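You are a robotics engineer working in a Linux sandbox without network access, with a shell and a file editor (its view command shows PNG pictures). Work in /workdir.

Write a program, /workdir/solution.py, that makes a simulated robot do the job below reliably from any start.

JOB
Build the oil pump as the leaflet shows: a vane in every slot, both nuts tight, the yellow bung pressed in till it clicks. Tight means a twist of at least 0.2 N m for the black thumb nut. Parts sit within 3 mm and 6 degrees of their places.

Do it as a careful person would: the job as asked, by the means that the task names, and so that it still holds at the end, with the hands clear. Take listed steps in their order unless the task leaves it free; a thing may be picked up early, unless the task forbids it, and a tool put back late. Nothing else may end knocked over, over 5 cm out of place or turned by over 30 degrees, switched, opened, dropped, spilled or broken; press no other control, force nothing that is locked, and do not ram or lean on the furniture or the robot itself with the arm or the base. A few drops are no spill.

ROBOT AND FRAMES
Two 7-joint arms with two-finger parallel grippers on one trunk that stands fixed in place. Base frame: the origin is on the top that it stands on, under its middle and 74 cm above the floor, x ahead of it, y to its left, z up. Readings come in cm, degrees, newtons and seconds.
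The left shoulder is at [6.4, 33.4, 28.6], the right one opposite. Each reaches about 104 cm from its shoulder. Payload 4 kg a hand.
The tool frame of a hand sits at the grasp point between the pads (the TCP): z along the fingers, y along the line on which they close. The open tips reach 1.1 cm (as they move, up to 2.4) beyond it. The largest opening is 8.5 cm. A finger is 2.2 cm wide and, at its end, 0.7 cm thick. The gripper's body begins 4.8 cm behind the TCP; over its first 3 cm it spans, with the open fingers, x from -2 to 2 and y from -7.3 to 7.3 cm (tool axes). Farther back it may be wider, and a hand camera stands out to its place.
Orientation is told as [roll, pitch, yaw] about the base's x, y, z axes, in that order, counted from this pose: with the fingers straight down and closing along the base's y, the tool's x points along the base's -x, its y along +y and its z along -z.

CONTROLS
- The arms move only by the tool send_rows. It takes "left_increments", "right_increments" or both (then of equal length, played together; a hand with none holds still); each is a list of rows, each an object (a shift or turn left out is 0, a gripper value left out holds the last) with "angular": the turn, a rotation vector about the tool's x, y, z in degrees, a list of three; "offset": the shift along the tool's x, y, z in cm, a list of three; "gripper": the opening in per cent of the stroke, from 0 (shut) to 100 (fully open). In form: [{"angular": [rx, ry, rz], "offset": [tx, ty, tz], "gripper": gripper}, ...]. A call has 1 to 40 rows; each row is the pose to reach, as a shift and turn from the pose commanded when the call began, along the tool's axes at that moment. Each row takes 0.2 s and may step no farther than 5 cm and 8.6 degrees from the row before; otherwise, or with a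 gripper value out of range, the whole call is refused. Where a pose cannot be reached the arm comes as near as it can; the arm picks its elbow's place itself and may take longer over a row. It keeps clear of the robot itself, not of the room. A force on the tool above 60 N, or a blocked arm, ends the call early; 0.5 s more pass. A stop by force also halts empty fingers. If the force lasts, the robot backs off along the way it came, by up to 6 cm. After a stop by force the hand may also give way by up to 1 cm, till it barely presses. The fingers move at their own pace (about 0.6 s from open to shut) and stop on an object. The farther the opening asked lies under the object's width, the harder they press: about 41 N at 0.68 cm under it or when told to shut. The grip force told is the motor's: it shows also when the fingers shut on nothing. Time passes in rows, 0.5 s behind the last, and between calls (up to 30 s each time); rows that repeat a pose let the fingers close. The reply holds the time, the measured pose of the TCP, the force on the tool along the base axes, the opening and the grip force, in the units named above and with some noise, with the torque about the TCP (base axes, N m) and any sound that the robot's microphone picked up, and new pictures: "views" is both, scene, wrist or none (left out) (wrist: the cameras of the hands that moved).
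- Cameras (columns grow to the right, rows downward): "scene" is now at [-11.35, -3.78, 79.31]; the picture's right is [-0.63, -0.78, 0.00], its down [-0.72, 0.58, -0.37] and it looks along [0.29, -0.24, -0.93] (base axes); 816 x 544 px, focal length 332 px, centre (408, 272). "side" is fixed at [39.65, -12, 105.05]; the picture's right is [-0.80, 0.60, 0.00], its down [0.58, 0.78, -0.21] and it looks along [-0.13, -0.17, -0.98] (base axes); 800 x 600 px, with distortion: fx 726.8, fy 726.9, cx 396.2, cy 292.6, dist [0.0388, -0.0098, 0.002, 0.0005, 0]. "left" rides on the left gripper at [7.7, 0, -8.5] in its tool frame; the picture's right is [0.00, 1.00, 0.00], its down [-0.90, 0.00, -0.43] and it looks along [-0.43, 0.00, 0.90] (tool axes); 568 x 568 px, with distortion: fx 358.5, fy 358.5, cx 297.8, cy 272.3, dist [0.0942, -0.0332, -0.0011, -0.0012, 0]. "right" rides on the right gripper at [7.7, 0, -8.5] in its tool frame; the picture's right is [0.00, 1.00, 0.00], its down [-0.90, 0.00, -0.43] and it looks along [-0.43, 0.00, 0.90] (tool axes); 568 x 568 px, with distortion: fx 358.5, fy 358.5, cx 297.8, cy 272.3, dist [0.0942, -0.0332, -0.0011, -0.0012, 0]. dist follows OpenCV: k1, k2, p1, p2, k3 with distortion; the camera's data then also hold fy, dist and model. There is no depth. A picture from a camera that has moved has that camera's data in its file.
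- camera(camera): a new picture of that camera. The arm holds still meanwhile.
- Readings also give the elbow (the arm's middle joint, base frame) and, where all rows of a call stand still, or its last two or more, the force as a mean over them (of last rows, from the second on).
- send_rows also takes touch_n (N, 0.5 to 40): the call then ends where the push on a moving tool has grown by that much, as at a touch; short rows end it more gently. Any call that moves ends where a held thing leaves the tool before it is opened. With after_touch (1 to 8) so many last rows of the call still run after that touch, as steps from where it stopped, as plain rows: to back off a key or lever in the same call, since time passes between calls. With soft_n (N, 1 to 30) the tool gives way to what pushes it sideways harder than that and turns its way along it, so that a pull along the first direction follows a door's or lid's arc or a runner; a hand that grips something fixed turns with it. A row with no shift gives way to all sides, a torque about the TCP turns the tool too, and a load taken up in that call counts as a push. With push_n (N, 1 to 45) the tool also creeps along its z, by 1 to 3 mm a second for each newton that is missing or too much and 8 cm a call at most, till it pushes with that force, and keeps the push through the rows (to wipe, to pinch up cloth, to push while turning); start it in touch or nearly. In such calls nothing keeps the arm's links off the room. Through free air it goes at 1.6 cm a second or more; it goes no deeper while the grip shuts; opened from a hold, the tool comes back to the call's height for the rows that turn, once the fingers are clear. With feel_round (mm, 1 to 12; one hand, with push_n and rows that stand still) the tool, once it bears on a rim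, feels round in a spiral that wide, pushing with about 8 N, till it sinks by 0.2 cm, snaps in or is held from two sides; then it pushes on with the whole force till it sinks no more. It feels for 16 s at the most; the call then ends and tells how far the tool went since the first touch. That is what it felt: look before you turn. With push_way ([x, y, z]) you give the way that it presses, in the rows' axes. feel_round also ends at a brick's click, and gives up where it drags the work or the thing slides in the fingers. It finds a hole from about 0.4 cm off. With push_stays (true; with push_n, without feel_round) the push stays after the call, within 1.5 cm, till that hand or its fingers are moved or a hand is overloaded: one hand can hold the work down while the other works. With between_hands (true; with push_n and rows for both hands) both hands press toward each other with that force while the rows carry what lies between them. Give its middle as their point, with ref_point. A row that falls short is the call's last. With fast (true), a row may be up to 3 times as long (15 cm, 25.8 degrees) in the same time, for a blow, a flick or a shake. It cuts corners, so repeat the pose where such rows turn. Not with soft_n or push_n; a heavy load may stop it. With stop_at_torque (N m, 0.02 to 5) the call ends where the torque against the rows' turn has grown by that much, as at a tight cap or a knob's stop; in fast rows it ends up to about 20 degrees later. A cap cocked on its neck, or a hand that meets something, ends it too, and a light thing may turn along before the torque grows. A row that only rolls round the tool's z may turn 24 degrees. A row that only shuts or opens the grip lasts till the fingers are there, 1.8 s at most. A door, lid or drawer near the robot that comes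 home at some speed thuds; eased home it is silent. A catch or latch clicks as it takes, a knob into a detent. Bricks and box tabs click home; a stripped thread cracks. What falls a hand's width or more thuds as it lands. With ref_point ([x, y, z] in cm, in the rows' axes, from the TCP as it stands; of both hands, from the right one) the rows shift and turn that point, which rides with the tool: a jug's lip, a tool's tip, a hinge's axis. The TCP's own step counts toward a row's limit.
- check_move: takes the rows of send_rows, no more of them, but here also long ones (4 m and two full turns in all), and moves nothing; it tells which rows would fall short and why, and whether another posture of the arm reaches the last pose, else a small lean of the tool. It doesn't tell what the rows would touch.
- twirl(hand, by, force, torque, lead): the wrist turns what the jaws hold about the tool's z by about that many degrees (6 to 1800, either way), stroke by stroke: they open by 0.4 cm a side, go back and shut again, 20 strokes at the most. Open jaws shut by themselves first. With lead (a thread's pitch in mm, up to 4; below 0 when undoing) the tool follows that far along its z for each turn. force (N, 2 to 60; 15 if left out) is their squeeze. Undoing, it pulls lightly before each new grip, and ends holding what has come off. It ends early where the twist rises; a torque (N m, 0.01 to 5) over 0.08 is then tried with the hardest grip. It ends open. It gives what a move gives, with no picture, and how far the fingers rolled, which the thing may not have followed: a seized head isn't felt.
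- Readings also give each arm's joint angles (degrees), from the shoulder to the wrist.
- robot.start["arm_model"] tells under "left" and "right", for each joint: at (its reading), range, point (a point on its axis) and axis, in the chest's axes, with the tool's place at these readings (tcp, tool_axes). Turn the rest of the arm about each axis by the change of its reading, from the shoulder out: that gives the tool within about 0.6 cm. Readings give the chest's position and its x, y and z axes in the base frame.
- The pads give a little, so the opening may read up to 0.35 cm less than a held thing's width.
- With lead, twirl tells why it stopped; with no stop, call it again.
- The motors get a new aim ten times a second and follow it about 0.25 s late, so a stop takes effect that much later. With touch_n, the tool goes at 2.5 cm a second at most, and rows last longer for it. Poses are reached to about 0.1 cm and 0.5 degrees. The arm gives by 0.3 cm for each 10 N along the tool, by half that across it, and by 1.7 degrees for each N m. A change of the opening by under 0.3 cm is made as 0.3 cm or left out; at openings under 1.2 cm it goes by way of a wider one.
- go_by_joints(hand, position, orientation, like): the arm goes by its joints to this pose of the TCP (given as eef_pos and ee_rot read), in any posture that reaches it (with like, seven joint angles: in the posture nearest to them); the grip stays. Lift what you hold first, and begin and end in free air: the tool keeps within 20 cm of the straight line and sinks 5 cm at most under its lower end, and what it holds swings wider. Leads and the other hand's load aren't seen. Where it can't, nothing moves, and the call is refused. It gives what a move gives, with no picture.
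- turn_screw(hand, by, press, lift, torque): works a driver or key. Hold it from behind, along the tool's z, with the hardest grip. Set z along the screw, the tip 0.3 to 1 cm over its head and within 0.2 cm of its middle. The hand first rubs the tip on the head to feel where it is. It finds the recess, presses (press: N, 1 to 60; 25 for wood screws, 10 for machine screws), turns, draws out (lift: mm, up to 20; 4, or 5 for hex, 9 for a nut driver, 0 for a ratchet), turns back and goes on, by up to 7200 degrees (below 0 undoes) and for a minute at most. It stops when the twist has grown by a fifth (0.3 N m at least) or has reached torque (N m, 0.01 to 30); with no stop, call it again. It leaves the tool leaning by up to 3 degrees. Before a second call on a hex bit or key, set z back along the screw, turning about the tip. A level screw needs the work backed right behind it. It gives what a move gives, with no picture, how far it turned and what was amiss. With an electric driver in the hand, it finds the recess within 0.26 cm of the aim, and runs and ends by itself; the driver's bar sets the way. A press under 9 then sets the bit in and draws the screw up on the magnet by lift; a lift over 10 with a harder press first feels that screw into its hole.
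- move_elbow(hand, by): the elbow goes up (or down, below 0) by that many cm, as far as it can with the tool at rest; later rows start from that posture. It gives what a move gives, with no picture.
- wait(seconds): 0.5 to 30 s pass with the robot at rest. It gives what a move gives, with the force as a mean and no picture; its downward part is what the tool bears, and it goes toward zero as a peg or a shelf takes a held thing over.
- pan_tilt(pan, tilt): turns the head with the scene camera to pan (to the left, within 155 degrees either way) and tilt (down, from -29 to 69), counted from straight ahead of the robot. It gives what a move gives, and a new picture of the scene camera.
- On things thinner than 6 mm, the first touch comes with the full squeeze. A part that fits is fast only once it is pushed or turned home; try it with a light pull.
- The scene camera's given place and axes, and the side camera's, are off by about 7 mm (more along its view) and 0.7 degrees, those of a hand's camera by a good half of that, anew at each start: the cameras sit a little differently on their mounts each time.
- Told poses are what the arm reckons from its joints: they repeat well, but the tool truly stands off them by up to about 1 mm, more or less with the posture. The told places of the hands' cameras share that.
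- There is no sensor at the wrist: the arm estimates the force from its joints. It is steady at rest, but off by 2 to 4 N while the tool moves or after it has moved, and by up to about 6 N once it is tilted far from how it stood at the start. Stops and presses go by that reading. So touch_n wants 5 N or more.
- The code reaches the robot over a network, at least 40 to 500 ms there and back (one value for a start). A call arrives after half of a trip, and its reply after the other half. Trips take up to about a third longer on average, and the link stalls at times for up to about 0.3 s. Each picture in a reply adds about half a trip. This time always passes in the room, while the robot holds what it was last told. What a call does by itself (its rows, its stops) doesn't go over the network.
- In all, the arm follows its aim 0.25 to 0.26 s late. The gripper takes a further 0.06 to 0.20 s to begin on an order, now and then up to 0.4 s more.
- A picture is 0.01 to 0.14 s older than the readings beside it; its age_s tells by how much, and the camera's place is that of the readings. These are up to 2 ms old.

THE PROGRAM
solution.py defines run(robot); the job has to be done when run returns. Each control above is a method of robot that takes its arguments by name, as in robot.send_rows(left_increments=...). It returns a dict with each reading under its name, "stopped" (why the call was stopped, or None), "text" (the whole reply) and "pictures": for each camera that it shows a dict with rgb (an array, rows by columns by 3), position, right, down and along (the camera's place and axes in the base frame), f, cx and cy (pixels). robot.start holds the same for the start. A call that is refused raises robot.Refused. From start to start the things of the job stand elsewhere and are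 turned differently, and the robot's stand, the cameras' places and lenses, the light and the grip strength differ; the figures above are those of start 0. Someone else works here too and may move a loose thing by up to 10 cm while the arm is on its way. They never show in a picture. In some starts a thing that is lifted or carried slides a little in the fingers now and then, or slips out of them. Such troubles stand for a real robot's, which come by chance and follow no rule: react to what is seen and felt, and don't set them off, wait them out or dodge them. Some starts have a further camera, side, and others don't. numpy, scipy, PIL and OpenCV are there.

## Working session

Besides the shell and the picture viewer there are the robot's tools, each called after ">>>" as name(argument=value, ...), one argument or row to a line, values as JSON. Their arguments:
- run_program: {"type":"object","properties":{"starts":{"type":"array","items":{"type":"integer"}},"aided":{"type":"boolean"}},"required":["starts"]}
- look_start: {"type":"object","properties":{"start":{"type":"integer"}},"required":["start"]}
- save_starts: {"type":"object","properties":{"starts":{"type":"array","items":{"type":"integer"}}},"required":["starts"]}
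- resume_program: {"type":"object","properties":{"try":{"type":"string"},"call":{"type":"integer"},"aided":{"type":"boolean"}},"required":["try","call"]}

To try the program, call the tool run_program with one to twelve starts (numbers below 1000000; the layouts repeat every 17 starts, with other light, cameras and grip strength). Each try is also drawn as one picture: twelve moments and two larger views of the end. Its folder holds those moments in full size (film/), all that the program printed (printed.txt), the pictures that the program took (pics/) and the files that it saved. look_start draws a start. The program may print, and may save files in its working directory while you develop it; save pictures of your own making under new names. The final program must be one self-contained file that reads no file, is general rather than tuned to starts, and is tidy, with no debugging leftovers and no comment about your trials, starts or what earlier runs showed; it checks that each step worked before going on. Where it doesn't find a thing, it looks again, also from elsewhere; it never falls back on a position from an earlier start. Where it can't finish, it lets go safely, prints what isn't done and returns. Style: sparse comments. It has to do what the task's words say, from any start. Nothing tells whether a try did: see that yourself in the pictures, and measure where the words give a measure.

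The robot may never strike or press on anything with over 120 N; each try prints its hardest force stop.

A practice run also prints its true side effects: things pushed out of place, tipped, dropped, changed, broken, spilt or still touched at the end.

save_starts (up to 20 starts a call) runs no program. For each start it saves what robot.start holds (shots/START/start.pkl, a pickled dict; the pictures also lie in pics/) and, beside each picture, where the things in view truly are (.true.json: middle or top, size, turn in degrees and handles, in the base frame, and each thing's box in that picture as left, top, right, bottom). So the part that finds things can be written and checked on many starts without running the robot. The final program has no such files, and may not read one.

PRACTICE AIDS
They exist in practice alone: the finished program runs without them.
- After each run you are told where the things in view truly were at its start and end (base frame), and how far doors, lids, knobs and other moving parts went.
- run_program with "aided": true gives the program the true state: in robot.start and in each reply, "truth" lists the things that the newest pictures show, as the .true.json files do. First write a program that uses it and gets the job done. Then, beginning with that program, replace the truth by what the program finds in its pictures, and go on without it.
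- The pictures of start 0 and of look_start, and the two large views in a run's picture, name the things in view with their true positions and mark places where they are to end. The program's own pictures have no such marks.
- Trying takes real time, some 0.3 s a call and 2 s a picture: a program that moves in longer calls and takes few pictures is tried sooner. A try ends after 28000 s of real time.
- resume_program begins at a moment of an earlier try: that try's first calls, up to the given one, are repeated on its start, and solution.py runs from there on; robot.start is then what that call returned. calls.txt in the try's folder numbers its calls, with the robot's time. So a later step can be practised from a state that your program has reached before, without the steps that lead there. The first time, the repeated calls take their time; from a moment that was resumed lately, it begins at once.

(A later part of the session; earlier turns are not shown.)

```bash
cd /workdir && cat src/a_geom.py src/g_plan.py
```

```text
"""Builds the oil pump: port plate, rotor, cam ring, six vanes, port plate, cover, two thumb nuts, bung.

Lengths are in cm, angles in degrees and twists in N m. A pose is a 4x4 matrix in the robot's base frame.
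"""
import contextlib
import functools
import itertools
import re

import cv2
import numpy as np
from scipy import ndimage, spatial
from scipy.spatial.transform import Rotation

UP = np.array([0., 0., 1.])
DOWN = np.diag([-1., 1., -1.])


class Trouble(Exception):
    """A step didn't work; it may be tried again."""


class Refusal(Trouble):
    """The robot wouldn't make a move."""


class Blocked(Trouble):
    """No way through free air was found."""


class Missing(Trouble):
    """A search didn't find a part."""


class Lost(Trouble):
    """A part has left the fingers, or isn't where it was last seen."""

    def __init__(self, part, how):
        super().__init__(f'the {part.kind} {how}')
        self.part = part


def unit(v):
    v = np.asarray(v, float)
    return v / np.maximum(np.linalg.norm(v, axis=-1, keepdims=True), 1e-12)


def about(axis, angle):
    """Rotation matrices about a main axis (0, 1 or 2); the angle may be an array."""
    a = np.radians(angle)
    R = np.zeros(np.shape(a) + (3, 3))
    i, j = (axis + 1) % 3, (axis + 2) % 3
    R[..., axis, axis] = 1
    R[..., i, i] = R[..., j, j] = np.cos(a)
    R[..., j, i] = np.sin(a)
    R[..., i, j] = -np.sin(a)
    return R


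def turn(vector):
    return Rotation.from_rotvec(np.array(vector, float), degrees=True).as_matrix()


def turn_of(R):
    return Rotation.from_matrix(R).as_rotvec(degrees=True)


def pose(p=(0, 0, 0), R=np.eye(3)):
    p, R = np.asarray(p, float), np.asarray(R, float)
    T = np.zeros(np.broadcast_shapes(p.shape[:-1], R.shape[:-2]) + (4, 4))
    T[..., :3, :3], T[..., :3, 3], T[..., 3, 3] = R, p, 1
    return T


def flat(x, y, z=0., yaw=0.):
    return pose([x, y, z], about(2, yaw))


def inv(T):
    R = np.swapaxes(T[..., :3, :3], -1, -2)
    return pose(-(R @ T[..., :3, 3:])[..., 0], R)


def apply(T, points):
    return np.asarray(points, float) @ np.swapaxes(T[..., :3, :3], -1, -2) + (
        T[..., None, :3, 3] if np.ndim(points) > 1 else T[..., :3, 3])


def shifted(T, d):
    T = np.array(T)
    T[..., :3, 3] += d
    return T


def swung(T, centre, angle):
    """The pose turned about the vertical through a point."""
    return pose(centre) @ pose(R=about(2, angle)) @ pose(-np.asarray(centre)) @ T


def gap(A, B):
    return np.linalg.norm(A[:3, 3] - B[:3, 3]), np.linalg.norm(turn_of(A[:3, :3].T @ B[:3, :3]))


def between(A, B, share):
    share = np.asarray(share, float)[..., None]
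    return pose(A[:3, 3] + share * (B[:3, 3] - A[:3, 3]), A[:3, :3] @ turn(share * turn_of(A[:3, :3].T @ B[:3, :3])))


def wrap(a, period=360.):
    return (a + period / 2) % period - period / 2


def heading(v):
    return np.degrees(np.arctan2(v[..., 1], v[..., 0]))


def yaw_of(T):
    return heading(T[..., :3, 0])


def tilt_of(T):
    return np.degrees(np.arccos(np.clip(T[..., 2, 2], -1, 1)))


def leaning(toward, lean):
    """Tool axes with the wrist leaning toward a heading, level jaws and the camera on the upper side."""
    return about(2, toward) @ about(1, lean) @ DOWN


def pairs(*values):
    return [g.ravel() for g in np.meshgrid(*values, indexing='ij')]


class Face:
    """Two opposite faces that the pads may take, across the y axis of a frame in the part.

    A crude one only serves to move the part on the bench; under a ledged one there is no room for the pads.
    """

    def __init__(self, width, half, low, high, cost=0., spin=0., frame=np.eye(4), crude=False, ledged=False):
        self.width, self.half, self.low, self.high, self.cost = width, half, low, high, cost
        self.frame, self.crude, self.ledged = frame @ flat(0, 0, 0, spin), crude, ledged
        self.grips = functools.cache(self.grips)

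    def grips(self, lean):
        """Tool poses in the part's frame at this lean, and what their weakness costs."""
        R = leaning(0, lean)
        u, h = pairs(np.linspace(-self.half, self.half, 15), np.linspace(self.low, self.high, 17))
        tu, th = pairs(np.arange(-2.1, 2.2, 0.1 if self.width == 1.06 else 0.15 if self.half < 0.2 else 0.3),
                       np.arange(self.low - 1.2, self.high + 1.3, min(0.15, (self.high - self.low) / 5)))
        du, dh = u - tu[:, None], h - th[:, None]
        across, along = du * R[0, 0] + dh * R[2, 0], du * R[0, 2] + dh * R[2, 2]
        on = (abs(across) < 1.05) & (along < -0.03) & (along > -3)
        n = np.maximum(on.sum(1), 1)
        mu, mh = on @ u / n, on @ h / n
        spread = np.sqrt(np.maximum(on @ (u * u + h * h) / n - mu ** 2 - mh ** 2, 1e-6))
        bite = on.mean(1) * (self.high - self.low) * max(1, self.half / 1.05)
        wanted = min(1.1, 0.8 * (self.high - self.low))
        good = (spread > (0.09 if self.ledged else 0.16)) & (abs(mu) < 1.5) & (bite > (0 if self.crude else 0.4 * wanted - 0.1))
        if self.ledged:
            good &= th - 1.1 * abs(R[2, 0]) > self.low + 0.03
        tips = np.c_[tu, 0 * tu, th][good]
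        cost = 0.7 / spread + 3 * np.maximum(wanted - bite, 0) + 1.2 * mu ** 2 + 0.3 * ((on * across).sum(1) / n) ** 2
        return self.frame @ pose(tips - tip_reach(self.width) * R[:, 2], R), self.cost + cost[good]


def flange_faces(low, high):
    return [Face(5.4, 2.1, low, high)] + [Face(6.84, 0.3, low, high, 1, spin, crude=True) for spin in (-35.8, 35.8)]


def end_faces(length, half, high):
    return Face(length, half, -high, high, 2, frame=pose([0, 0, length / 2], about(0, 90)), crude=True)


FACES = {
    'plate': flange_faces(0, 0.6),
    'ring': flange_faces(0, 2.4),
    'cover': flange_faces(0.15, 1.15) + [Face(2.78, 0.1, 1.32, 1.7, 0, a, crude=True, ledged=True) for a in range(0, 180, 15)],
    'rotor': [Face(4., 0.3, 0, 2.4, spin=30), Face(3.96, 0.1, 0, 2.4, 0.5), end_faces(2.4, 1.5, 1.5)],
    'vane': [Face(0.5, 0.53, 0, 2.3), Face(1.06, 0.25, 0, 2.3, spin=90, crude=True), end_faces(2.3, 0.53, 0.25)],
    'nut': [Face(2 * RIM, 0.1, 0.5, 1.5), end_faces(1.5, 0.6, 0.6)],
    'bung': [Face(2., 0.1, 1, 2), end_faces(2., 0.3, 0.3)],
}
LIFT = 3.5
BITE, WRIST_TORQUE = 46., 9.2


def likenesses(kind, T):
    """The poses in which the part looks the same."""
    turns = pose(R=about(2, np.arange(0, 360, PERIOD.get(kind, 180) or 15)))
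    if tilt_of(T) > 30 and kind not in ('cover', 'nut', 'bung'):
        turns = np.vstack([turns, turns @ pose([0, 0, SHAPES[kind].high[2]], about(1, 180))])
    return T @ turns


def pad_floor(T, width):
    """The height of the pads' lowest corner."""
    corners = [(x, y * (width / 2 + 0.65), tip_reach(width)) for x in (-1.1, 1.1) for y in (-1, 1)]
    return apply(T, corners)[..., 2].min(-1)


def slack_opening(width):
    return max(width + 0.7, 1.3)


def slant_cost(T):
    """Steep hands are best, and the camera sees most from the upper side."""
    lean = np.degrees(np.arccos(np.clip(-T[..., 2, 2], -1, 1)))
    under = np.degrees(np.arcsin(np.clip(-T[..., 2, 0], 0, 1)))
    return np.where((lean < 66) & (abs(T[..., 2, 1]) < 0.5), 0.6 * (lean / 40) ** 2 + (under / 35) ** 2, np.inf)


def cramp_cost(room):
    return 3 * max(0, 0.55 - room)


class Seat:
    """Where a part is to go. Above that, it hovers at rise, first meets something at entry, and may slide
    down by itself from fall; the pads stay above floor."""

    def __init__(self, T, rise, entry=0., fall=0., floor=0., sweep=0., on=None, give=0.3):
        self.T, self.rise, self.entry, self.fall, self.floor, self.sweep = T, rise, entry, fall, floor, sweep
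        self.on, self.give = on, give

    def path(self, tool, drop=0.):
        """Tool poses from the hover down to the seat, and on through the first turn of a nut."""
        down = pose(np.outer(np.linspace(self.rise, drop, 4), UP)) @ tool[..., None, :, :]
        turns = [swung(down[..., -1:, :, :], self.T[:3, 3], -a) for a in np.arange(self.sweep, 0, -25)[::-1]]
        return np.concatenate([down] + turns, -3)


class Way:
    """One end of a carry: the tool pose at the part, the hover pose with its posture, and the cost."""

    def __init__(self, cost, part, tool, hover, q, **more):
        self.cost, self.part, self.tool, self.hover, self.q = cost, part, tool, hover, q
        vars(self).update(more)


class Planner:
    def __init__(self, arm):
        self.arm, self.shunned = arm, []

    def reach_cost(self, paths):
        cost = slant_cost(paths[:, -1])
        steep = np.isfinite(cost)
        if steep.any():
            cost[steep] += self.arm.postures(paths[steep], 0.)[1].min(-1)
        return cost

    def fresh(self, tool):
        return not any(np.linalg.norm(tool[:3, 3] - T[:3, 3]) < 2 and gap(tool, T)[1] < 12 for T in self.shunned)

    def take(self, part, source, grip, width):
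        """The way in to a part and out with it, or None."""
        tool, room = source @ grip, self.arm.hand_room
        shut = room(tool, width, [part], 0.6)
        if shut < 0.15 or not self.fresh(tool):
            return None
        for out in (UP, unit(UP - tool[:3, 2]), -tool[:3, 2]):
            path = np.array([shifted(tool, UP + s * out) for s in (LIFT - 1, (LIFT - 1) / 2, 0)] + [tool])
            for extra in (1.4, 0.9, 0.55):
                least = shut
                for T in path[::-1]:
                    least = min(least, room(T, width + extra, [part], 0.6)) if least >= 0.15 else least
                if least >= min(shut, 0.25 if extra > 0.6 else 0.15):
                    found = self.arm.posture(path)
                    if found is None:
                        return None
                    cost = found[1] + slant_cost(tool) + cramp_cost(least) + (1.4 - extra) + (out is not UP) * 0.5
                    return Way(cost, source, tool, path[0], found[0][0], opening=width + extra, path=path)
        return None

    def put(self, part, seat, goal, grip, width):
        """The way down to a seat and out again with open fingers, or None."""
        tool = goal @ grip

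        def room(T):
            least = self.arm.hand_room(T, slack_opening(width), [part], 0.6)
            return least if least < 0.15 else min(least, self.arm.hand_room(T, width, [part], 0.6))

        lowest = max(0., seat.floor - pad_floor(tool, width))
        if lowest > seat.fall or not self.fresh(tool) or room(shifted(tool, seat.fall * UP)) < 0.15:
            return None
        for drop in [*np.arange(lowest, seat.fall, 0.15), seat.fall]:
            least = room(shifted(tool, drop * UP))
            if least >= 0.15:
                break
        path = seat.path(tool, drop)
        found = self.arm.posture(path)
        if found is None:
            return None
        for T in [*path, shifted(tool, (drop + 0.7) * UP)]:
            least = min(least, room(T))
            if least < 0.15:
                return None
        cost = found[1] + slant_cost(tool) + 0.5 * cramp_cost(least) + 1.2 * drop
        return Way(cost, goal, tool, path[0], found[0][0], seat=seat, drop=drop)

    @staticmethod
    def cheapest(costs, attempt, limit=np.inf):
        best = None
        for i in np.argsort(costs):
            if costs[i] >= (best.cost - 0.3 if best else limit):
                break
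            way = attempt(i)
            if way and way.cost < (best.cost if best else limit):
                best = way
        return best

    @staticmethod
    def goals(kind, seats, every=False):
        return [(seat, T) for seat in seats for T in (likenesses(kind, seat.T) if every or seat.entry else [seat.T])]

    def deliver(self, part, seats, grip, width):
        """The best seat for a part that is in the hand."""
        goals = self.goals(part.kind, seats, tilt_of(seats[0].T) > 30)
        costs = self.reach_cost(np.array([seat.path(T @ grip) for seat, T in goals]))
        return self.cheapest(costs, lambda i: self.put(part, *goals[i], grip, width))

    def options(self, part, sources, goals):
        """The grips that the arm may bring to both ends of a carry, with a lower bound of the cost, best first."""
        options, on_pump = [], goals[0][0].entry > 0
        for face, lean in itertools.product(FACES[part.kind], range(-180, 180, 5)):
            if face.crude and on_pump:
                continue
            G, costs = face.grips(lean)
            if not len(G) or not np.isfinite(slant_cost(sources @ G[0])).any():
                continue
            usual = G[costs.argmin()]
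            at_goal = self.reach_cost(np.array([seat.path(T @ usual) for seat, T in goals]))
            if not np.isfinite(at_goal).any():
                continue
            at_source = self.reach_cost(np.stack([shifted(sources @ usual, LIFT * UP), sources @ usual], 1))
            seat, goal = goals[at_goal.argmin()]
            drop = np.maximum(seat.floor - pad_floor(goal @ G, face.width), 0)
            above = pad_floor(sources[at_source.argmin()] @ G, face.width) - self.arm.cell.level
            bound = costs + 1.2 * drop + 3 * np.maximum(0.55 - above - GRAZE, 0) + at_source.min() + at_goal.min()
            options += [(bound[i], costs[i], G[i], face.width, at_source, at_goal)
                        for i in np.flatnonzero((above > 0.16 - GRAZE) & (drop <= seat.fall) & np.isfinite(bound))]
        return sorted(options, key=lambda option: option[0])

    def carry(self, part, seats, source=None, tries=1500):
        """The best grip that suits both the part's place and one of the seats, with the ways at both ends."""
        sources, goals = likenesses(part.kind, part.T if source is None else source), self.goals(part.kind, seats)
        best = None
        for n, (bound, cost, grip, width, at_source, at_goal) in enumerate(self.options(part, sources, goals)[:tries]):
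            limit = best.cost if best else np.inf
            if bound > limit - 0.3 - n / 200:
                break
            take = self.cheapest(at_source, lambda i: self.take(part, sources[i], grip, width), limit - cost - at_goal.min())
            put = take and self.cheapest(at_goal, lambda i: self.put(part, *goals[i], grip, width), limit - cost - take.cost)
            if put:
                best = take
                vars(best).update(cost=cost + take.cost + put.cost, grip=grip, width=width, put=put)
        return best

    def strokes(self, nut, seated):
        """The way to a nut from which the hand can turn it clockwise in long, easy strokes."""
        arm, face = self.arm, FACES['nut'][0]
        width, steps, best = face.width, 15, None
        spins = pose(R=about(2, -10. * np.arange(36)))
        runs = (np.arange(36)[:, None] + np.arange(steps + 1)) % 36
        for lean in range(-60, 61, 5):
            G, costs = face.grips(lean)
            costs = np.where(pad_floor(G, width) > 0.4, costs, np.inf)
            tools = seated @ spins @ G[costs.argmin()]
            q = arm.chain.solve(tools, SWIVELS[:, None])
            with np.errstate(invalid='ignore'):
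                good = (arm.chain.slack(q) > 5) & (q[..., 5] > 18)
                good[good] = arm.link_room(q[good]) > 0.5 if good.any() else True
                for i in np.flatnonzero(good.any(0)):
                    good[:, i] &= self.fresh(tools[i]) and all(
                        arm.hand_room(tools[i], w, [nut], 0.4) > 0.25 for w in (width, width + 0.8))
                smooth = abs(np.diff(q[:, runs], axis=2)).max(-1) < 25
            length = np.cumprod(good[:, runs[:, 1:]] & smooth, axis=2).sum(2) * good
            cost = 40 / np.maximum(length, 0.01) + (SWIVELS[:, None] / 70) ** 2 + slant_cost(tools) + 0.3 * costs.min()
            for k, i in zip(*np.unravel_index(np.argsort(cost, axis=None)[:6], cost.shape)):
                if length[k, i] < 4 or best and cost[k, i] > best.cost:
                    break
                path = arm.chain.follow(q[k, i], tools[runs[i, 1:length[k, i] + 1]])
                n = np.cumprod((arm.chain.slack(path) > 3) & (arm.link_room(path) > 0.3)).sum()
                hover = shifted(tools[i], LIFT * UP)
                above = arm.chain.solve(hover, SWIVELS[k])
                total = cost[k, i] + 40 / max(n, 0.01) - 40 / length[k, i]
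                if (n >= 4 and arm.chain.slack(above) > 3 and arm.link_room(above) > 0.3
                        and arm.hand_room(hover, width + 1.4) > 0.3 and (not best or total < best.cost)):
                    best = Way(total, seated, tools[i], hover, above, sweep=10. * n)
        if not best:
            raise Trouble('no room to turn the nut')
        return best

    def rub(self, nut):
        """The way to set one pad of the wide open hand beside a nut's rim, with how hard it can press there, or None."""
        arm = self.arm
        toward, lean, side = pairs(np.arange(0, 360, 6), np.arange(-45, 46, 5), BOTH)
        R = leaning(toward, lean)
        out = side[:, None] * R[:, :, 1]
        along = np.cross(out, UP)
        spot = apply(nut.T, UP) + RIM * out
        tools = pose(spot + (0.35 - STROKE / 2) * out - 0.55 * along - (tip_reach(STROKE) - 0.55) * R[:, :, 2], R)
        q, costs = arm.postures(np.stack([shifted(tools, d) for d in (LIFT * UP, 0 * UP, 2 * along - 3 * out)], 1))
        _, elbow, wrist, _ = arm.chain.frames(q[:, :, 1])
        levers = [abs((np.cross(spot[:, None] - wrist[..., :3, 3], push[:, None]) * axis).sum(-1)) / 100
                  for push in (out, out - 0.55 * along) for axis in (elbow[..., :3, 2], wrist[..., :3, 1])]
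        bites = np.minimum(WRIST_TORQUE / np.nan_to_num(np.max(levers, 0), nan=9), BITE)
        costs = np.where(bites > BITE - 6, 0.3 * (costs + slant_cost(tools)[:, None]) + 0.4 * (BITE - bites), np.inf)

        def attempt(i):
            fit = [k for k in np.argsort(costs[i])[:3] if costs[i, k] < np.inf and arm.link_room(q[i, k]).min() > 0.3]
            moves = (-0.6 * out[i], 1.3 * along[i] - 0.6 * out[i], 1.3 * along[i], 0 * UP, LIFT * UP)
            aims = [shifted(tools[i], d * along[i] - 1.7 * out[i]) for d in (0, 1.8)]
            if any(arm.hand_room(T, STROKE, arm.cell.things, 0.4) < 0.15 for T in aims):
                return None
            for margin, rise in itertools.product((0.3, 0.12), (0., 0.25, 0.5)) if fit and self.fresh(tools[i]) else ():
                tool = shifted(tools[i], rise * UP)
                if all(arm.hand_room(shifted(tool, d), STROKE, [nut], 0.4) > margin for d in moves):
                    return Way(costs[i, fit[0]] + 2 * rise + 10 * (0.3 - margin), nut.T, tool, shifted(tools[i], LIFT * UP),
                               q[i, fit[0], 0], axes=np.array([out[i], along[i], UP]), bite=bites[i, fit[0]])
            return None

        return self.cheapest(costs.min(1), attempt)

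    def poke(self, point, part, shift=0 * UP):
        """The way to a point on a part, to press on it with the shut fingers' lowest edge and draw it along, or None."""
        toward, lean = pairs(np.arange(0, 360, 15), [a for a in range(-60, 61, 5) if a])
        R = leaning(toward, lean)
        edge = np.c_[-1.1 * np.sign(lean), 0 * lean, 0 * lean + tip_reach(0)]
        tools = pose(point - (R @ edge[..., None])[..., 0], R)
        above = LIFT * UP + shift / 4
        paths = np.stack([shifted(tools, d) for d in (above, shift + LIFT * UP, shift, shift / 2, above / 2, -UP, 0 * UP)], 1)

        def attempt(i):
            if (self.fresh(tools[i]) and all(self.arm.hand_room(T, 0, [part], 0.6) > 0.2 for T in paths[i, [6, 4, 3, 2, 1, 0]])
                    and self.arm.hand_room(shifted(tools[i], 0.6 * UP), 0, (), 0.6) > 0.05):
                found = self.arm.posture(paths[i], self.arm.q)
                return found and Way(found[1] + slant_cost(tools[i]), part.T, tools[i], paths[i, 0], found[0][0])
            return None

        return self.cheapest(self.reach_cost(paths), attempt)

    def vantage(self, target, distance, taken, refused, home):
        """A posture from which the camera sees a point, unlike the views taken; far from home the hand stays high."""
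        arm = self.arm
        toward, slant, far = pairs(np.arange(0, 360, 15), (-35, -15, 0, 20, 35), (1, 1.25, 1.6, 2.1))
        R = leaning(toward, slant + 21)
        eyes = target + (distance * far)[:, None] * (about(2, toward) @ about(1, slant) @ UP)
        tools = pose(eyes - R @ MOUNT[:3, 3], R)
        q, costs = arm.postures(tools[:, None], 6.)
        costs = (costs + np.nan_to_num(abs(q[:, :, 0] - arm.q).max(-1)) / 90).min(1) + 4 * (far - 1)
        costs[(np.linalg.norm((tools[:, :3, 3] - home)[:, :2], axis=1) > 33) & (tools[:, 2, 3] < 14)] = np.inf
        for T in refused:
            costs[np.linalg.norm(tools[:, :3, :3] - T[:3, :3], axis=(1, 2)) < 0.9] += 6
        for view in taken:
            like = unit(eyes - target) @ unit(view.T[:3, 3] - target)
            costs += 5 * np.exp((like - 1) / 0.12) + np.maximum(R[:, :, 1] @ view.tool[:3, 1], 0)
        for i in np.argsort(costs)[:np.isfinite(costs).sum()]:
            sight = np.linspace(eyes[i], target, 12)[:-1]
            if (min(line_distance(sight, a, b).min() - r for a, b, r in arm.column() + arm.posts()) > 0
                    and not hidden(eyes[i], target[None], arm.cell.all('leaflet')).any()
                    and arm.hand_room(tools[i], STROKE) > 2.5):
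                found = arm.posture(tools[i][None], arm.q)
                if found:
                    return found[0][0]
        raise Trouble('no place to look from')
```

>>> run_program(
  starts=[141,148,146,136,139,151],
)

```text
start 141: the program ran to its end; ended at 1271 s after 560 calls; force stops 0; side effects: none; picture: runs/054_start141/film.png
truly, at the start (base frame, cm): port plate middle [20.0, -72.5, 2.2], turned 90.0 degrees; port plate middle [11.0, -72.5, 2.2], turned 90.0 degrees; pump rotor middle [26.2, -46.2, 1.2], turned 1.0 degrees; cam ring middle [33.2, -63.0, 1.2], turned -94.0 degrees; pump vane middle [18.5, -25.2, 1.8], turned -180.0 degrees; pump vane middle [18.5, -21.0, 1.8], turned -180.0 degrees; pump vane middle [18.5, -16.8, 1.8], turned -180.0 degrees; pump vane middle [11.0, -25.2, 1.8], turned -180.0 degrees; pump vane middle [11.0, -21.0, 1.8], turned -180.0 degrees; pump vane middle [11.0, -16.8, 1.8], turned -180.0 degrees; pump cover middle [25.6, -30.3, 0.9], turned 67.0 degrees; black thumb nut middle [16.9, -32.6, 0.8], turned 84.0 degrees; black thumb nut middle [36.0, -15.8, 0.8], turned -153.0 degrees; priming bung middle [7.2, -43.9, 1.0], turned -128.0 degrees
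truly, at the end (base frame, cm): port plate middle [16.5, -46.0, 6.1], turned -90.0 degrees; port plate middle [16.5, -46.0, 3.1], turned 90.0 degrees; pump rotor middle [16.5, -46.0, 4.6], turned -90.0 degrees; cam ring middle [16.5, -46.0, 4.6], turned 90.0 degrees; pump vane middle [16.5, -47.6, 4.6], turned 90.0 degrees; pump vane middle [16.5, -44.4, 4.6], turned 90.0 degrees; pump vane middle [17.8, -46.8, 4.6], turned 150.0 degrees; pump vane middle [17.8, -45.2, 4.6], turned -150.0 degrees; pump vane middle [15.1, -45.2, 4.6], turned 152.0 degrees; pump vane middle [15.2, -46.8, 4.6], turned -150.0 degrees; pump cover middle [16.5, -46.0, 7.2], turned -90.0 degrees; black thumb nut middle [16.5, -50.0, 8.3], turned -161.0 degrees; black thumb nut middle [16.5, -42.0, 8.3], turned -24.0 degrees; priming bung middle [16.5, -46.0, 8.2], turned -149.0 degrees; spares box right side middle [30.9, 23.3, 0.2], turned to 0.0 degrees (shut 90.0, open 0.0); spares box middle [21.0, 23.3, 0.2], turned 0.0 degrees
truly, parts that move: spares box right side turns from 90 (shut) to 0 (open) degrees: 0 at the start, 0 to 0 on the way, 0 at the end; spares box inner wall turns from 90 (shut) to 0 (open) degrees: 0 at the start, 0 to 0 on the way, 0 at the end; spares box wall top turns from 90 (shut) to 0 (open) degrees: -0 at the start, -0 to -0 on the way, -0 at the end; spares box left front ear turns from 90 (shut) to 0 (open) degrees: -0 at the start, -0 to -0 on the way, -0 at the end; spares box right back ear turns from 90 (shut) to 0 (open) degrees: 0 at the start, 0 to 0 on the way, 0 at the end; spares box right front ear turns from 90 (shut) to 0 (open) degrees: -0 at the start, -0 to -0 on the way, -0 at the end

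start 148: the program ran to its end; ended at 1170 s after 500 calls; force stops 0; side effects: none; picture: runs/054_start148/film.png
truly, at the start (base frame, cm): port plate middle [20.0, -72.5, 2.2], turned 90.0 degrees; port plate middle [11.0, -72.5, 2.2], turned 90.0 degrees; pump rotor middle [3.2, -43.4, 1.2], turned 175.0 degrees; cam ring middle [33.5, -70.6, 1.2], turned 136.0 degrees; pump vane middle [18.5, -25.2, 1.8], turned -180.0 degrees; pump vane middle [18.5, -21.0, 1.8], turned -180.0 degrees; pump vane middle [18.5, -16.8, 1.8], turned -180.0 degrees; pump vane middle [11.0, -25.2, 1.8], turned -180.0 degrees; pump vane middle [11.0, -21.0, 1.8], turned -180.0 degrees; pump vane middle [11.0, -16.8, 1.8], turned -180.0 degrees; pump cover middle [8.1, -60.2, 0.9], turned 74.0 degrees; black thumb nut middle [21.3, -59.5, 0.8], turned -103.0 degrees; black thumb nut middle [24.5, -40.4, 0.8], turned -105.0 degrees; priming bung middle [24.0, -14.8, 1.0], turned 7.0 degrees; spares box right front ear middle [30.9, 13.2, 0.2], turned to -0.0 degrees (shut 90.0, open 0.0)
truly, at the end (base frame, cm): port plate middle [16.5, -46.0, 3.1], turned -90.0 degrees; port plate middle [16.6, -46.0, 6.1], turned -90.0 degrees; pump rotor middle [16.5, -46.0, 4.6], turned -149.0 degrees; cam ring middle [16.6, -46.0, 4.6], turned -90.0 degrees; pump vane middle [16.5, -47.6, 4.6], turned 90.0 degrees; pump vane middle [16.5, -44.5, 4.6], turned 90.0 degrees; pump vane middle [15.2, -46.8, 4.6], turned -152.0 degrees; pump vane middle [17.9, -46.8, 4.6], turned 150.0 degrees; pump vane middle [15.2, -45.2, 4.6], turned 149.0 degrees; pump cover middle [16.6, -46.0, 7.2], turned 90.0 degrees; black thumb nut middle [16.5, -42.0, 8.3], turned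 -118.0 degrees; black thumb nut middle [16.5, -50.0, 8.3], turned 89.0 degrees; priming bung middle [16.6, -46.0, 8.2], turned 140.0 degrees; spares box right back ear middle [30.9, 33.2, 0.2], turned to 0.0 degrees (shut 90.0, open 0.0); spares box right side middle [30.9, 23.3, 0.2], turned to 0.0 degrees (shut 90.0, open 0.0); spares box right lid wing middle [29.9, 43.0, 0.2], turned to 0.0 degrees (shut 90.0, open 0.0)
truly, parts that move: spares box right front ear turns from 90 (shut) to 0 (open) degrees: -0 at the start, -0 to -0 on the way, -0 at the end; spares box right back ear turns from 90 (shut) to 0 (open) degrees: 0 at the start, 0 to 0 on the way, 0 at the end; spares box right side turns from 90 (shut) to 0 (open) degrees: 0 at the start, 0 to 0 on the way, 0 at the end; spares box inner wall turns from 90 (shut) to 0 (open) degrees: 0 at the start, 0 to 0 on the way, 0 at the end; spares box wall top turns from 90 (shut) to 0 (open) degrees: -0 at the start, -0 to -0 on the way, -0 at the end; spares box left front ear turns from 90 (shut) to 0 (open) degrees: -0 at the start, -0 to -0 on the way, -0 at the end; spares box right lid wing turns from 90 (shut) to 0 (open) degrees: 0 at the start, 0 to 0 on the way, 0 at the end

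start 146: the program ran to its end; ended at 1150 s after 480 calls; force stops 0; side effects: none; picture: runs/054_start146/film.png
truly, at the start (base frame, cm): port plate middle [15.0, 77.5, 2.2], turned -90.0 degrees; port plate middle [24.0, 77.5, 2.2], turned -90.0 degrees; pump rotor middle [24.8, 51.4, 1.2], turned -53.0 degrees; cam ring middle [2.8, 68.1, 1.2], turned -3.0 degrees; pump vane middle [16.5, 30.2, 1.8], turned 0.0 degrees; pump vane middle [16.5, 26.0, 1.8], turned 0.0 degrees; pump vane middle [16.5, 21.8, 1.8], turned 0.0 degrees; pump vane middle [24.0, 30.2, 1.8], turned 0.0 degrees; pump vane middle [24.0, 26.0, 1.8], turned 0.0 degrees; pump vane middle [24.0, 21.8, 1.8], turned 0.0 degrees; pump cover middle [25.7, 65.0, 0.9], turned 131.0 degrees; black thumb nut middle [31.8, 19.5, 0.8], turned 107.0 degrees; black thumb nut middle [17.6, 41.7, 0.8], turned -123.0 degrees; priming bung middle [-1.7, 27.9, 1.0], turned 82.0 degrees; pump leaflet middle [47.8, 61.6, 13.3], turned -75.0 degrees; pen pot middle [52.0, 13.0, 4.9], turned -90.0 degrees
truly, at the end (base frame, cm): port plate middle [18.5, 51.0, 3.1], turned 90.0 degrees; port plate middle [18.5, 51.0, 6.1], turned 90.0 degrees; pump rotor middle [18.5, 51.0, 4.6], turned 90.0 degrees; cam ring middle [18.5, 50.9, 4.6], turned 90.0 degrees; pump vane middle [18.5, 52.6, 4.6], turned 90.0 degrees; pump vane middle [19.8, 50.3, 4.6], turned -29.0 degrees; pump vane middle [17.2, 50.2, 4.6], turned 30.0 degrees; pump vane middle [18.5, 49.5, 4.6], turned 90.0 degrees; pump cover middle [18.5, 51.0, 7.2], turned -90.0 degrees; black thumb nut middle [18.5, 47.0, 8.3], turned -25.0 degrees; black thumb nut middle [18.5, 55.0, 8.3], turned -75.0 degrees; priming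 bung middle [18.5, 51.0, 8.2], turned -4.0 degrees; box leaflet middle [44.9, -25.0, 13.3], turned -90.0 degrees; spares box left back ear middle [23.9, -28.2, 0.2], turned to 0.0 degrees (shut 90.0, open 0.0); spares box left lid wing middle [22.9, -37.9, 0.2], turned to 0.0 degrees (shut 90.0, open 0.0); pen pot middle [52.0, 13.0, 4.9], turned -90.0 degrees
truly, parts that move: spares box left back ear turns from 90 (shut) to 0 (open) degrees: 0 at the start, 0 to 0 on the way, 0 at the end; spares box inner wall turns from 90 (shut) to 0 (open) degrees: 0 at the start, 0 to 0 on the way, 0 at the end; spares box right front ear turns from 90 (shut) to 0 (open) degrees: -0 at the start, -0 to -0 on the way, -0 at the end; spares box wall top turns from 90 (shut) to 0 (open) degrees: -0 at the start, -0 to -0 on the way, -0 at the end; spares box left front ear turns from 90 (shut) to 0 (open) degrees: -0 at the start, -0 to -0 on the way, -0 at the end; spares box left lid wing turns from 90 (shut) to 0 (open) degrees: 0 at the start, 0 to 0 on the way, 0 at the end

start 136: the program ran to its end; ended at 1665 s after 750 calls; force stops 0; side effects: none; picture: runs/054_start136/film.png
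truly, at the start (base frame, cm): port plate middle [20.0, -62.5, 2.2], turned 90.0 degrees; port plate middle [11.0, -62.5, 2.2], turned 90.0 degrees; pump rotor middle [9.7, -47.2, 1.2], turned -123.0 degrees; cam ring middle [27.0, -44.1, 1.2], turned -123.0 degrees; pump vane middle [18.5, -15.2, 1.8], turned -180.0 degrees; pump vane middle [18.5, -11.0, 1.8], turned -180.0 degrees; pump vane middle [18.5, -6.8, 1.8], turned -180.0 degrees; pump vane middle [11.0, -15.2, 1.8], turned -180.0 degrees; pump vane middle [11.0, -11.0, 1.8], turned -180.0 degrees; pump vane middle [11.0, -6.8, 1.8], turned -180.0 degrees; pump cover middle [27.4, -23.8, 0.9], turned -55.0 degrees; black thumb nut middle [15.6, -23.2, 0.8], turned -143.0 degrees; black thumb nut middle [30.3, -34.8, 0.8], turned -137.0 degrees; priming bung middle [-4.9, -6.4, 1.0], turned -147.0 degrees
truly, at the end (base frame, cm): port plate middle [16.5, -36.0, 6.1], turned 90.0 degrees; port plate middle [16.5, -36.0, 3.1], turned 90.0 degrees; pump rotor middle [16.5, -36.0, 4.6], turned -91.0 degrees; cam ring middle [16.5, -36.0, 4.6], turned 90.0 degrees; pump vane middle [17.8, -36.8, 4.6], turned 151.0 degrees; pump vane middle [17.8, -35.3, 4.6], turned -150.0 degrees; pump vane middle [15.2, -35.2, 4.6], turned 149.0 degrees; pump vane middle [15.1, -36.8, 4.6], turned -151.0 degrees; pump vane middle [16.5, -37.5, 4.6], turned 88.0 degrees; pump vane middle [16.6, -34.5, 4.6], turned 89.0 degrees; pump cover middle [16.5, -36.0, 7.2], turned -90.0 degrees; black thumb nut middle [16.5, -40.0, 8.3], turned 35.0 degrees; black thumb nut middle [16.5, -32.0, 8.3], turned 72.0 degrees; priming bung middle [19.4, 2.6, 1.0], turned -133.0 degrees; spares box right side middle [30.9, 33.3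, 0.2], turned to 0.0 degrees (shut 90.0, open 0.0); spares box middle [21.0, 33.3, 0.2], turned 0.0 degrees
truly, parts that move: spares box inner wall turns from 90 (shut) to 0 (open) degrees: 0 at the start, 0 to 0 on the way, 0 at the end; spares box right front ear turns from 90 (shut) to 0 (open) degrees: -0 at the start, -0 to -0 on the way, -0 at the end; spares box right side turns from 90 (shut) to 0 (open) degrees: 0 at the start, 0 to 0 on the way, 0 at the end; spares box wall top turns from 90 (shut) to 0 (open) degrees: -0 at the start, -0 to -0 on the way, -0 at the end; spares box left front ear turns from 90 (shut) to 0 (open) degrees: -0 at the start, -0 to -0 on the way, -0 at the end; spares box right back ear turns from 90 (shut) to 0 (open) degrees: 0 at the start, 0 to 0 on the way, 0 at the end; spares box right lid wing turns from 90 (shut) to 0 (open) degrees: 0 at the start, 0 to 0 on the way, 0 at the end; spares box lid flap turns from 90 (shut) to 0 (open) degrees: 0 at the start, 0 to 0 on the way, 0 at the end
Not done: bung (no bung is to be seen).

start 139: the program ran to its end; ended at 1294 s after 483 calls; force stops 0; side effects: none; picture: runs/054_start139/film.png
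truly, at the start (base frame, cm): port plate middle [15.0, 77.5, 2.2], turned -90.0 degrees; port plate middle [24.0, 77.5, 2.2], turned -90.0 degrees; pump rotor middle [6.9, 44.1, 1.2], turned 118.0 degrees; cam ring middle [3.8, 69.3, 1.2], turned 104.0 degrees; pump vane middle [16.5, 30.2, 1.8], turned 0.0 degrees; pump vane middle [16.5, 26.0, 1.8], turned 0.0 degrees; pump vane middle [16.5, 21.8, 1.8], turned 0.0 degrees; pump vane middle [24.0, 30.2, 1.8], turned 0.0 degrees; pump vane middle [24.0, 26.0, 1.8], turned 0.0 degrees; pump vane middle [24.0, 21.8, 1.8], turned 0.0 degrees; pump cover middle [19.7, 13.3, 0.9], turned 77.0 degrees; black thumb nut middle [16.7, 63.5, 0.8], turned -114.0 degrees; black thumb nut middle [33.3, 29.9, 0.8], turned 135.0 degrees; priming bung middle [13.4, 27.1, 1.0], turned -116.0 degrees; pump leaflet middle [40.7, 60.6, 13.3], turned -96.0 degrees; pen pot middle [52.0, 13.0, 4.9], turned -90.0 degrees
truly, at the end (base frame, cm): port plate middle [18.5, 51.0, 3.1], turned 90.0 degrees; port plate middle [18.5, 51.0, 6.1], turned 90.0 degrees; pump rotor middle [18.5, 51.0, 4.6], turned 150.0 degrees; cam ring middle [18.5, 51.0, 4.6], turned -90.0 degrees; pump vane middle [17.2, 51.8, 4.6], turned 149.0 degrees; pump vane middle [18.5, 49.4, 4.6], turned 90.0 degrees; pump vane middle [19.8, 50.3, 4.6], turned -30.0 degrees; pump vane middle [19.8, 51.8, 4.6], turned 29.0 degrees; pump vane middle [18.5, 52.6, 4.6], turned 90.0 degrees; pump vane middle [17.2, 50.3, 4.6], turned 29.0 degrees; pump cover middle [18.5, 51.0, 7.2], turned -90.0 degrees; black thumb nut middle [18.5, 55.0, 8.3], turned -115.0 degrees; black thumb nut middle [18.5, 47.0, 8.3], turned 82.0 degrees; priming bung middle [18.5, 51.0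, 8.2], turned -3.0 degrees; box leaflet middle [44.9, -25.0, 13.3], turned -90.0 degrees; pump leaflet middle [40.7, 60.6, 13.3], turned -96.0 degrees
truly, parts that move: spares box left back ear turns from 90 (shut) to 0 (open) degrees: 0 at the start, 0 to 0 on the way, 0 at the end; spares box inner wall turns from 90 (shut) to 0 (open) degrees: 0 at the start, 0 to 0 on the way, 0 at the end; spares box right front ear turns from 90 (shut) to 0 (open) degrees: -0 at the start, -0 to -0 on the way, -0 at the end; spares box wall top turns from 90 (shut) to 0 (open) degrees: -0 at the start, -0 to -0 on the way, -0 at the end

start 151: the program ran to its end; ended at 1336 s after 512 calls; force stops 0; side effects: none; picture: runs/054_start151/film.png
truly, at the start (base frame, cm): port plate middle [20.0, -72.5, 2.2], turned 90.0 degrees; port plate middle [11.0, -72.5, 2.2], turned 90.0 degrees; pump rotor middle [8.5, -57.4, 1.2], turned -98.0 degrees; cam ring middle [29.2, -61.9, 1.2], turned 98.0 degrees; pump vane middle [18.5, -25.2, 1.8], turned -180.0 degrees; pump vane middle [18.5, -21.0, 1.8], turned -180.0 degrees; pump vane middle [18.5, -16.8, 1.8], turned -180.0 degrees; pump vane middle [11.0, -25.2, 1.8], turned -180.0 degrees; pump vane middle [11.0, -21.0, 1.8], turned -180.0 degrees; pump vane middle [11.0, -16.8, 1.8], turned -180.0 degrees; pump cover middle [33.1, -43.5, 0.9], turned -128.0 degrees; black thumb nut middle [15.2, -30.2, 0.8], turned -113.0 degrees; black thumb nut middle [36.1, -28.6, 0.8], turned -178.0 degrees; priming bung middle [23.2, -10.3, 1.0], turned -74.0 degrees; spares box right front ear middle [30.9, 13.2, 0.2], turned to -0.0 degrees (shut 90.0, open 0.0); spares box inner wall middle [21.0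, 8.3, 0.2], turned to 0.0 degrees (shut 90.0, open 0.0)
truly, at the end (base frame, cm): port plate middle [16.5, -46.0, 6.1], turned -90.0 degrees; port plate middle [16.5, -46.0, 3.1], turned 90.0 degrees; pump rotor middle [16.5, -46.0, 4.6], turned -150.0 degrees; cam ring middle [16.5, -46.0, 4.6], turned 90.0 degrees; pump vane middle [16.5, -47.6, 4.6], turned 89.0 degrees; pump vane middle [16.5, -44.5, 4.6], turned 90.0 degrees; pump vane middle [17.8, -46.8, 4.6], turned 148.0 degrees; pump vane middle [17.9, -45.2, 4.6], turned -150.0 degrees; pump vane middle [15.2, -45.3, 4.6], turned 148.0 degrees; pump vane middle [15.2, -46.7, 4.6], turned -150.0 degrees; pump cover middle [16.6, -46.0, 7.2], turned 90.0 degrees; black thumb nut middle [16.5, -50.0, 8.3], turned 0.0 degrees; black thumb nut middle [16.5, -42.0, 8.3], turned -73.0 degrees; spares box right side middle [30.9, 23.3, 0.2], turned to 0.0 degrees (shut 90.0, open 0.0); spares box back wall middle [21.0, 33.3, 0.2], turned to -0.0 degrees (shut 90.0, open 0.0); spares box lid middle [21.0, 42.7, 0.2], turned to 0.0 degrees (shut 90.0, open 0.0)
truly, parts that move: spares box right front ear turns from 90 (shut) to 0 (open) degrees: -0 at the start, -0 to -0 on the way, -0 at the end; spares box inner wall turns from 90 (shut) to 0 (open) degrees: 0 at the start, 0 to 0 on the way, 0 at the end; spares box right side turns from 90 (shut) to 0 (open) degrees: 0 at the start, 0 to 0 on the way, 0 at the end; spares box back wall turns from 90 (shut) to 0 (open) degrees: -0 at the start, -0 to -0 on the way, -0 at the end; spares box wall top turns from 90 (shut) to 0 (open) degrees: -0 at the start, -0 to -0 on the way, -0 at the end; spares box left front ear turns from 90 (shut) to 0 (open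) degrees: -0 at the start, -0 to -0 on the way, -0 at the end; spares box lid turns from 90 (shut) to 0 (open) degrees: 0 at the start, 0 to 0 on the way, 0 at the end
```

```bash
cd /workdir; for s in 141 148 146 136 139 151; do echo == $s; grep -E "\*\*|!! travel|twist|EXC|relay|drag|STOP|end cpu|found|set down|refused|out of reach" runs/054_start$s/log.txt | cut -c1-170; done; echo; grep -n "bung" runs/054_start151/log.txt | tail -12 | cut -c1-200
```

```text
== 141
[387 894]   twist 0.239 bite 46 calls 20
[404 913]   twist 0.23 bite 46 calls 16
[421 931]   twist 0.221 bite 46 calls 16
[443 964]   twist 0.256 bite 46 calls 17
[537 1225]   twist 0.247 bite 46 calls 17
[560 1271] end cpu 46 fitted 14
== 148
[132 266] ** recover the vane isn't where it was
[135 269] !! travel Blocked no free way for the arm
[146 298]   found vane [ 18.67 -16.88   1.68] 0 0.72 
[381 852]   twist 0.294 bite 46 calls 17
[476 1112]   twist 0.266 bite 46 calls 18
[500 1170] end cpu 55 fitted 14
== 146
[351 810]   twist 0.277 bite 46 calls 19
[444 1059]   twist 0.284 bite 46 calls 15
[480 1150] end cpu 57 fitted 14
== 136
[359 795]   twist 0.277 bite 46 calls 21
[451 1038]   twist 0.298 bite 45 calls 19
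[497 1138]   relay True
[497 1138] ** recover the bung has been moved into the open
[581 1312] ** recover no bung is to be seen
[665 1484] ** recover no bung is to be seen
[750 1665] end cpu 94 fitted 13
== 139
[355 938]   twist 0.295 bite 46 calls 16
[455 1232]   twist 0.269 bite 46 calls 19
[483 1294] end cpu 51 fitted 14
== 151
[258 616] ** recover the cover isn't where it was
[273 653]   found cover [ 32.95 -37.94   0.9 ] 0 0.7 
[392 995]   twist 0.305 bite 46 calls 17
[490 1284]   twist 0.274 bite 46 calls 17
[512 1336] end cpu 46 fitted 14

9:[21 40]  seek bung [(array([ 23.2, -10.2,   1. ]), 0, np.float64(0.79))]
186:[491 1286] == checkpoint 491 bung
187:[491 1286] plan bung final cost 3.9 lean 25 drop 0.00 open 3.40 cpu 0
188:[494 1296]   confirm 73 bung True 0.62 [-0.01 -0.14 -0.01 -0.    0.    0.  ]
189:[499 1305]   held bung 1.95 45.0 [-0.04  0.   -0.01  0.    0.1   0.  ]
196:[511 1327]   sight 75 bung True 0.78 [ 0.   -0.01 -0.08  0.03 -0.    0.  ] z 7.32
```

```bash
cd /workdir && awk '/tight/{n=NR} {a[NR]=$0} END{for(i=n;i<=NR;i++) print a[i]}' runs/054_start136/log.txt | cut -c1-230 | head -90; grep -n "seek bung" runs/054_start136/log.txt
```

```text
[452 1040]   tight 0.0
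[452 1040] == checkpoint 452 bung
[452 1040] plan NONE bung [-4.98 -6.43  0.79] 0
[457 1056]   confirm 66 bung True 0.86 [ 0.42  0.23  0.01  0.01 -0.01 -0.  ]
[479 1089] pots [array([-17.99,   1.99])]
[489 1122]   held bung 2.04 30.6 [ 0.01  0.   -0.05  0.   -0.01  0.  ]
[492 1129]    settle [-0.04 -0.06  2.69] [-0.03  0.01 -0.01] [ 0.11 -0.19  0.05]
[493 1131]   lower 0.04 [-1.4  1.   1.8]
[497 1138]   relay True
[497 1138] !! add Lost the bung has been moved into the open
[497 1138] ** recover the bung has been moved into the open
[505 1153]   suspects [74, 75, 76] [19.  3.] [] cpu 1 []
[523 1182]   suspects [77, 78, 79, 80, 81, 82, 83] [ 17. -36.] [(array([19.4,  2.3,  0.8]), 0, np.float64(0.53))] cpu 2 []
[532 1206]   suspects [84, 85, 86] [19.  2.] [] cpu 1 []
[539 1223]   suspects [87, 88, 89] [32.  3.] [] cpu 1 []
[547 1241]   suspects [90, 91, 92] [26. 14.] [] cpu 1 []
[555 1258]   suspects [93, 94, 95] [13. 14.] [] cpu 1 []
[566 1282]   suspects [96, 97, 98] [6. 3.] [] cpu 2 []
[574 1301]   suspects [99, 100, 101] [13. -8.] [] cpu 1 []
[581 1312]   suspects [102, 103, 104] [26. -8.] [(array([19.4,  2.2,  1. ]), 1, np.float64(0.78))] cpu 1 []
[581 1312] !! search Missing no bung is to be seen
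[581 1312] ** recover no bung is to be seen
[581 1312] == checkpoint 581 bung
[588 1328]   suspects [105, 106, 107] [19.  3.] [] cpu 1 []
[607 1355]   suspects [108, 109, 110, 111, 112, 113, 114] [ 17. -36.] [(array([19.4,  2.3,  0.8]), 0, np.float64(0.53))] cpu 2 []
[616 1379]   suspects [115, 116, 117] [19.  2.] [] cpu 1 []
[623 1396]   suspects [118, 119, 120] [32.  3.] [] cpu 1 []
[631 1414]   suspects [121, 122, 123] [26. 14.] [] cpu 1 []
[639 1430]   suspects [124, 125, 126] [13. 14.] [] cpu 1 []
[650 1455]   suspects [127, 128, 129] [6. 3.] [] cpu 1 []
[658 1474]   suspects [130, 131, 132] [13. -8.] [] cpu 1 []
[665 1484]   suspects [133, 134, 135] [26. -8.] [(array([19.4,  2.2,  1. ]), 0, np.float64(0.79))] cpu 1 []
[665 1484] !! search Missing no bung is to be seen
[665 1484] ** recover no bung is to be seen
[665 1484] == checkpoint 665 bung
[672 1501]   suspects [136, 137, 138] [19.  3.] [] cpu 1 []
[691 1527]   suspects [139, 140, 141, 142, 143, 144, 145] [ 17. -36.] [(array([19.4,  2.3,  0.8]), 0, np.float64(0.51))] cpu 2 []
[700 1551]   suspects [146, 147, 148] [19.  2.] [] cpu 1 []
[707 1568]   suspects [149, 150, 151] [32.  3.] [] cpu 1 []
[715 1585]   suspects [152, 153, 154] [26. 14.] [] cpu 1 []
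[723 1602]   suspects [155, 156, 157] [13. 14.] [] cpu 1 []
[734 1626]   suspects [158, 159, 160] [6. 3.] [] cpu 1 []
[742 1645]   suspects [161, 162, 163] [13. -8.] [] cpu 1 []
[749 1656]   suspects [164, 165, 166] [26. -8.] [(array([19.4,  2.2,  1. ]), 1, np.float64(0.78))] cpu 1 []
[749 1656] !! search Missing no bung is to be seen
[750 1665] end cpu 94 fitted 13
9:[20 35]  seek bung [(array([-5. , -6.4,  1. ]), 0, np.float64(0.83))]
```

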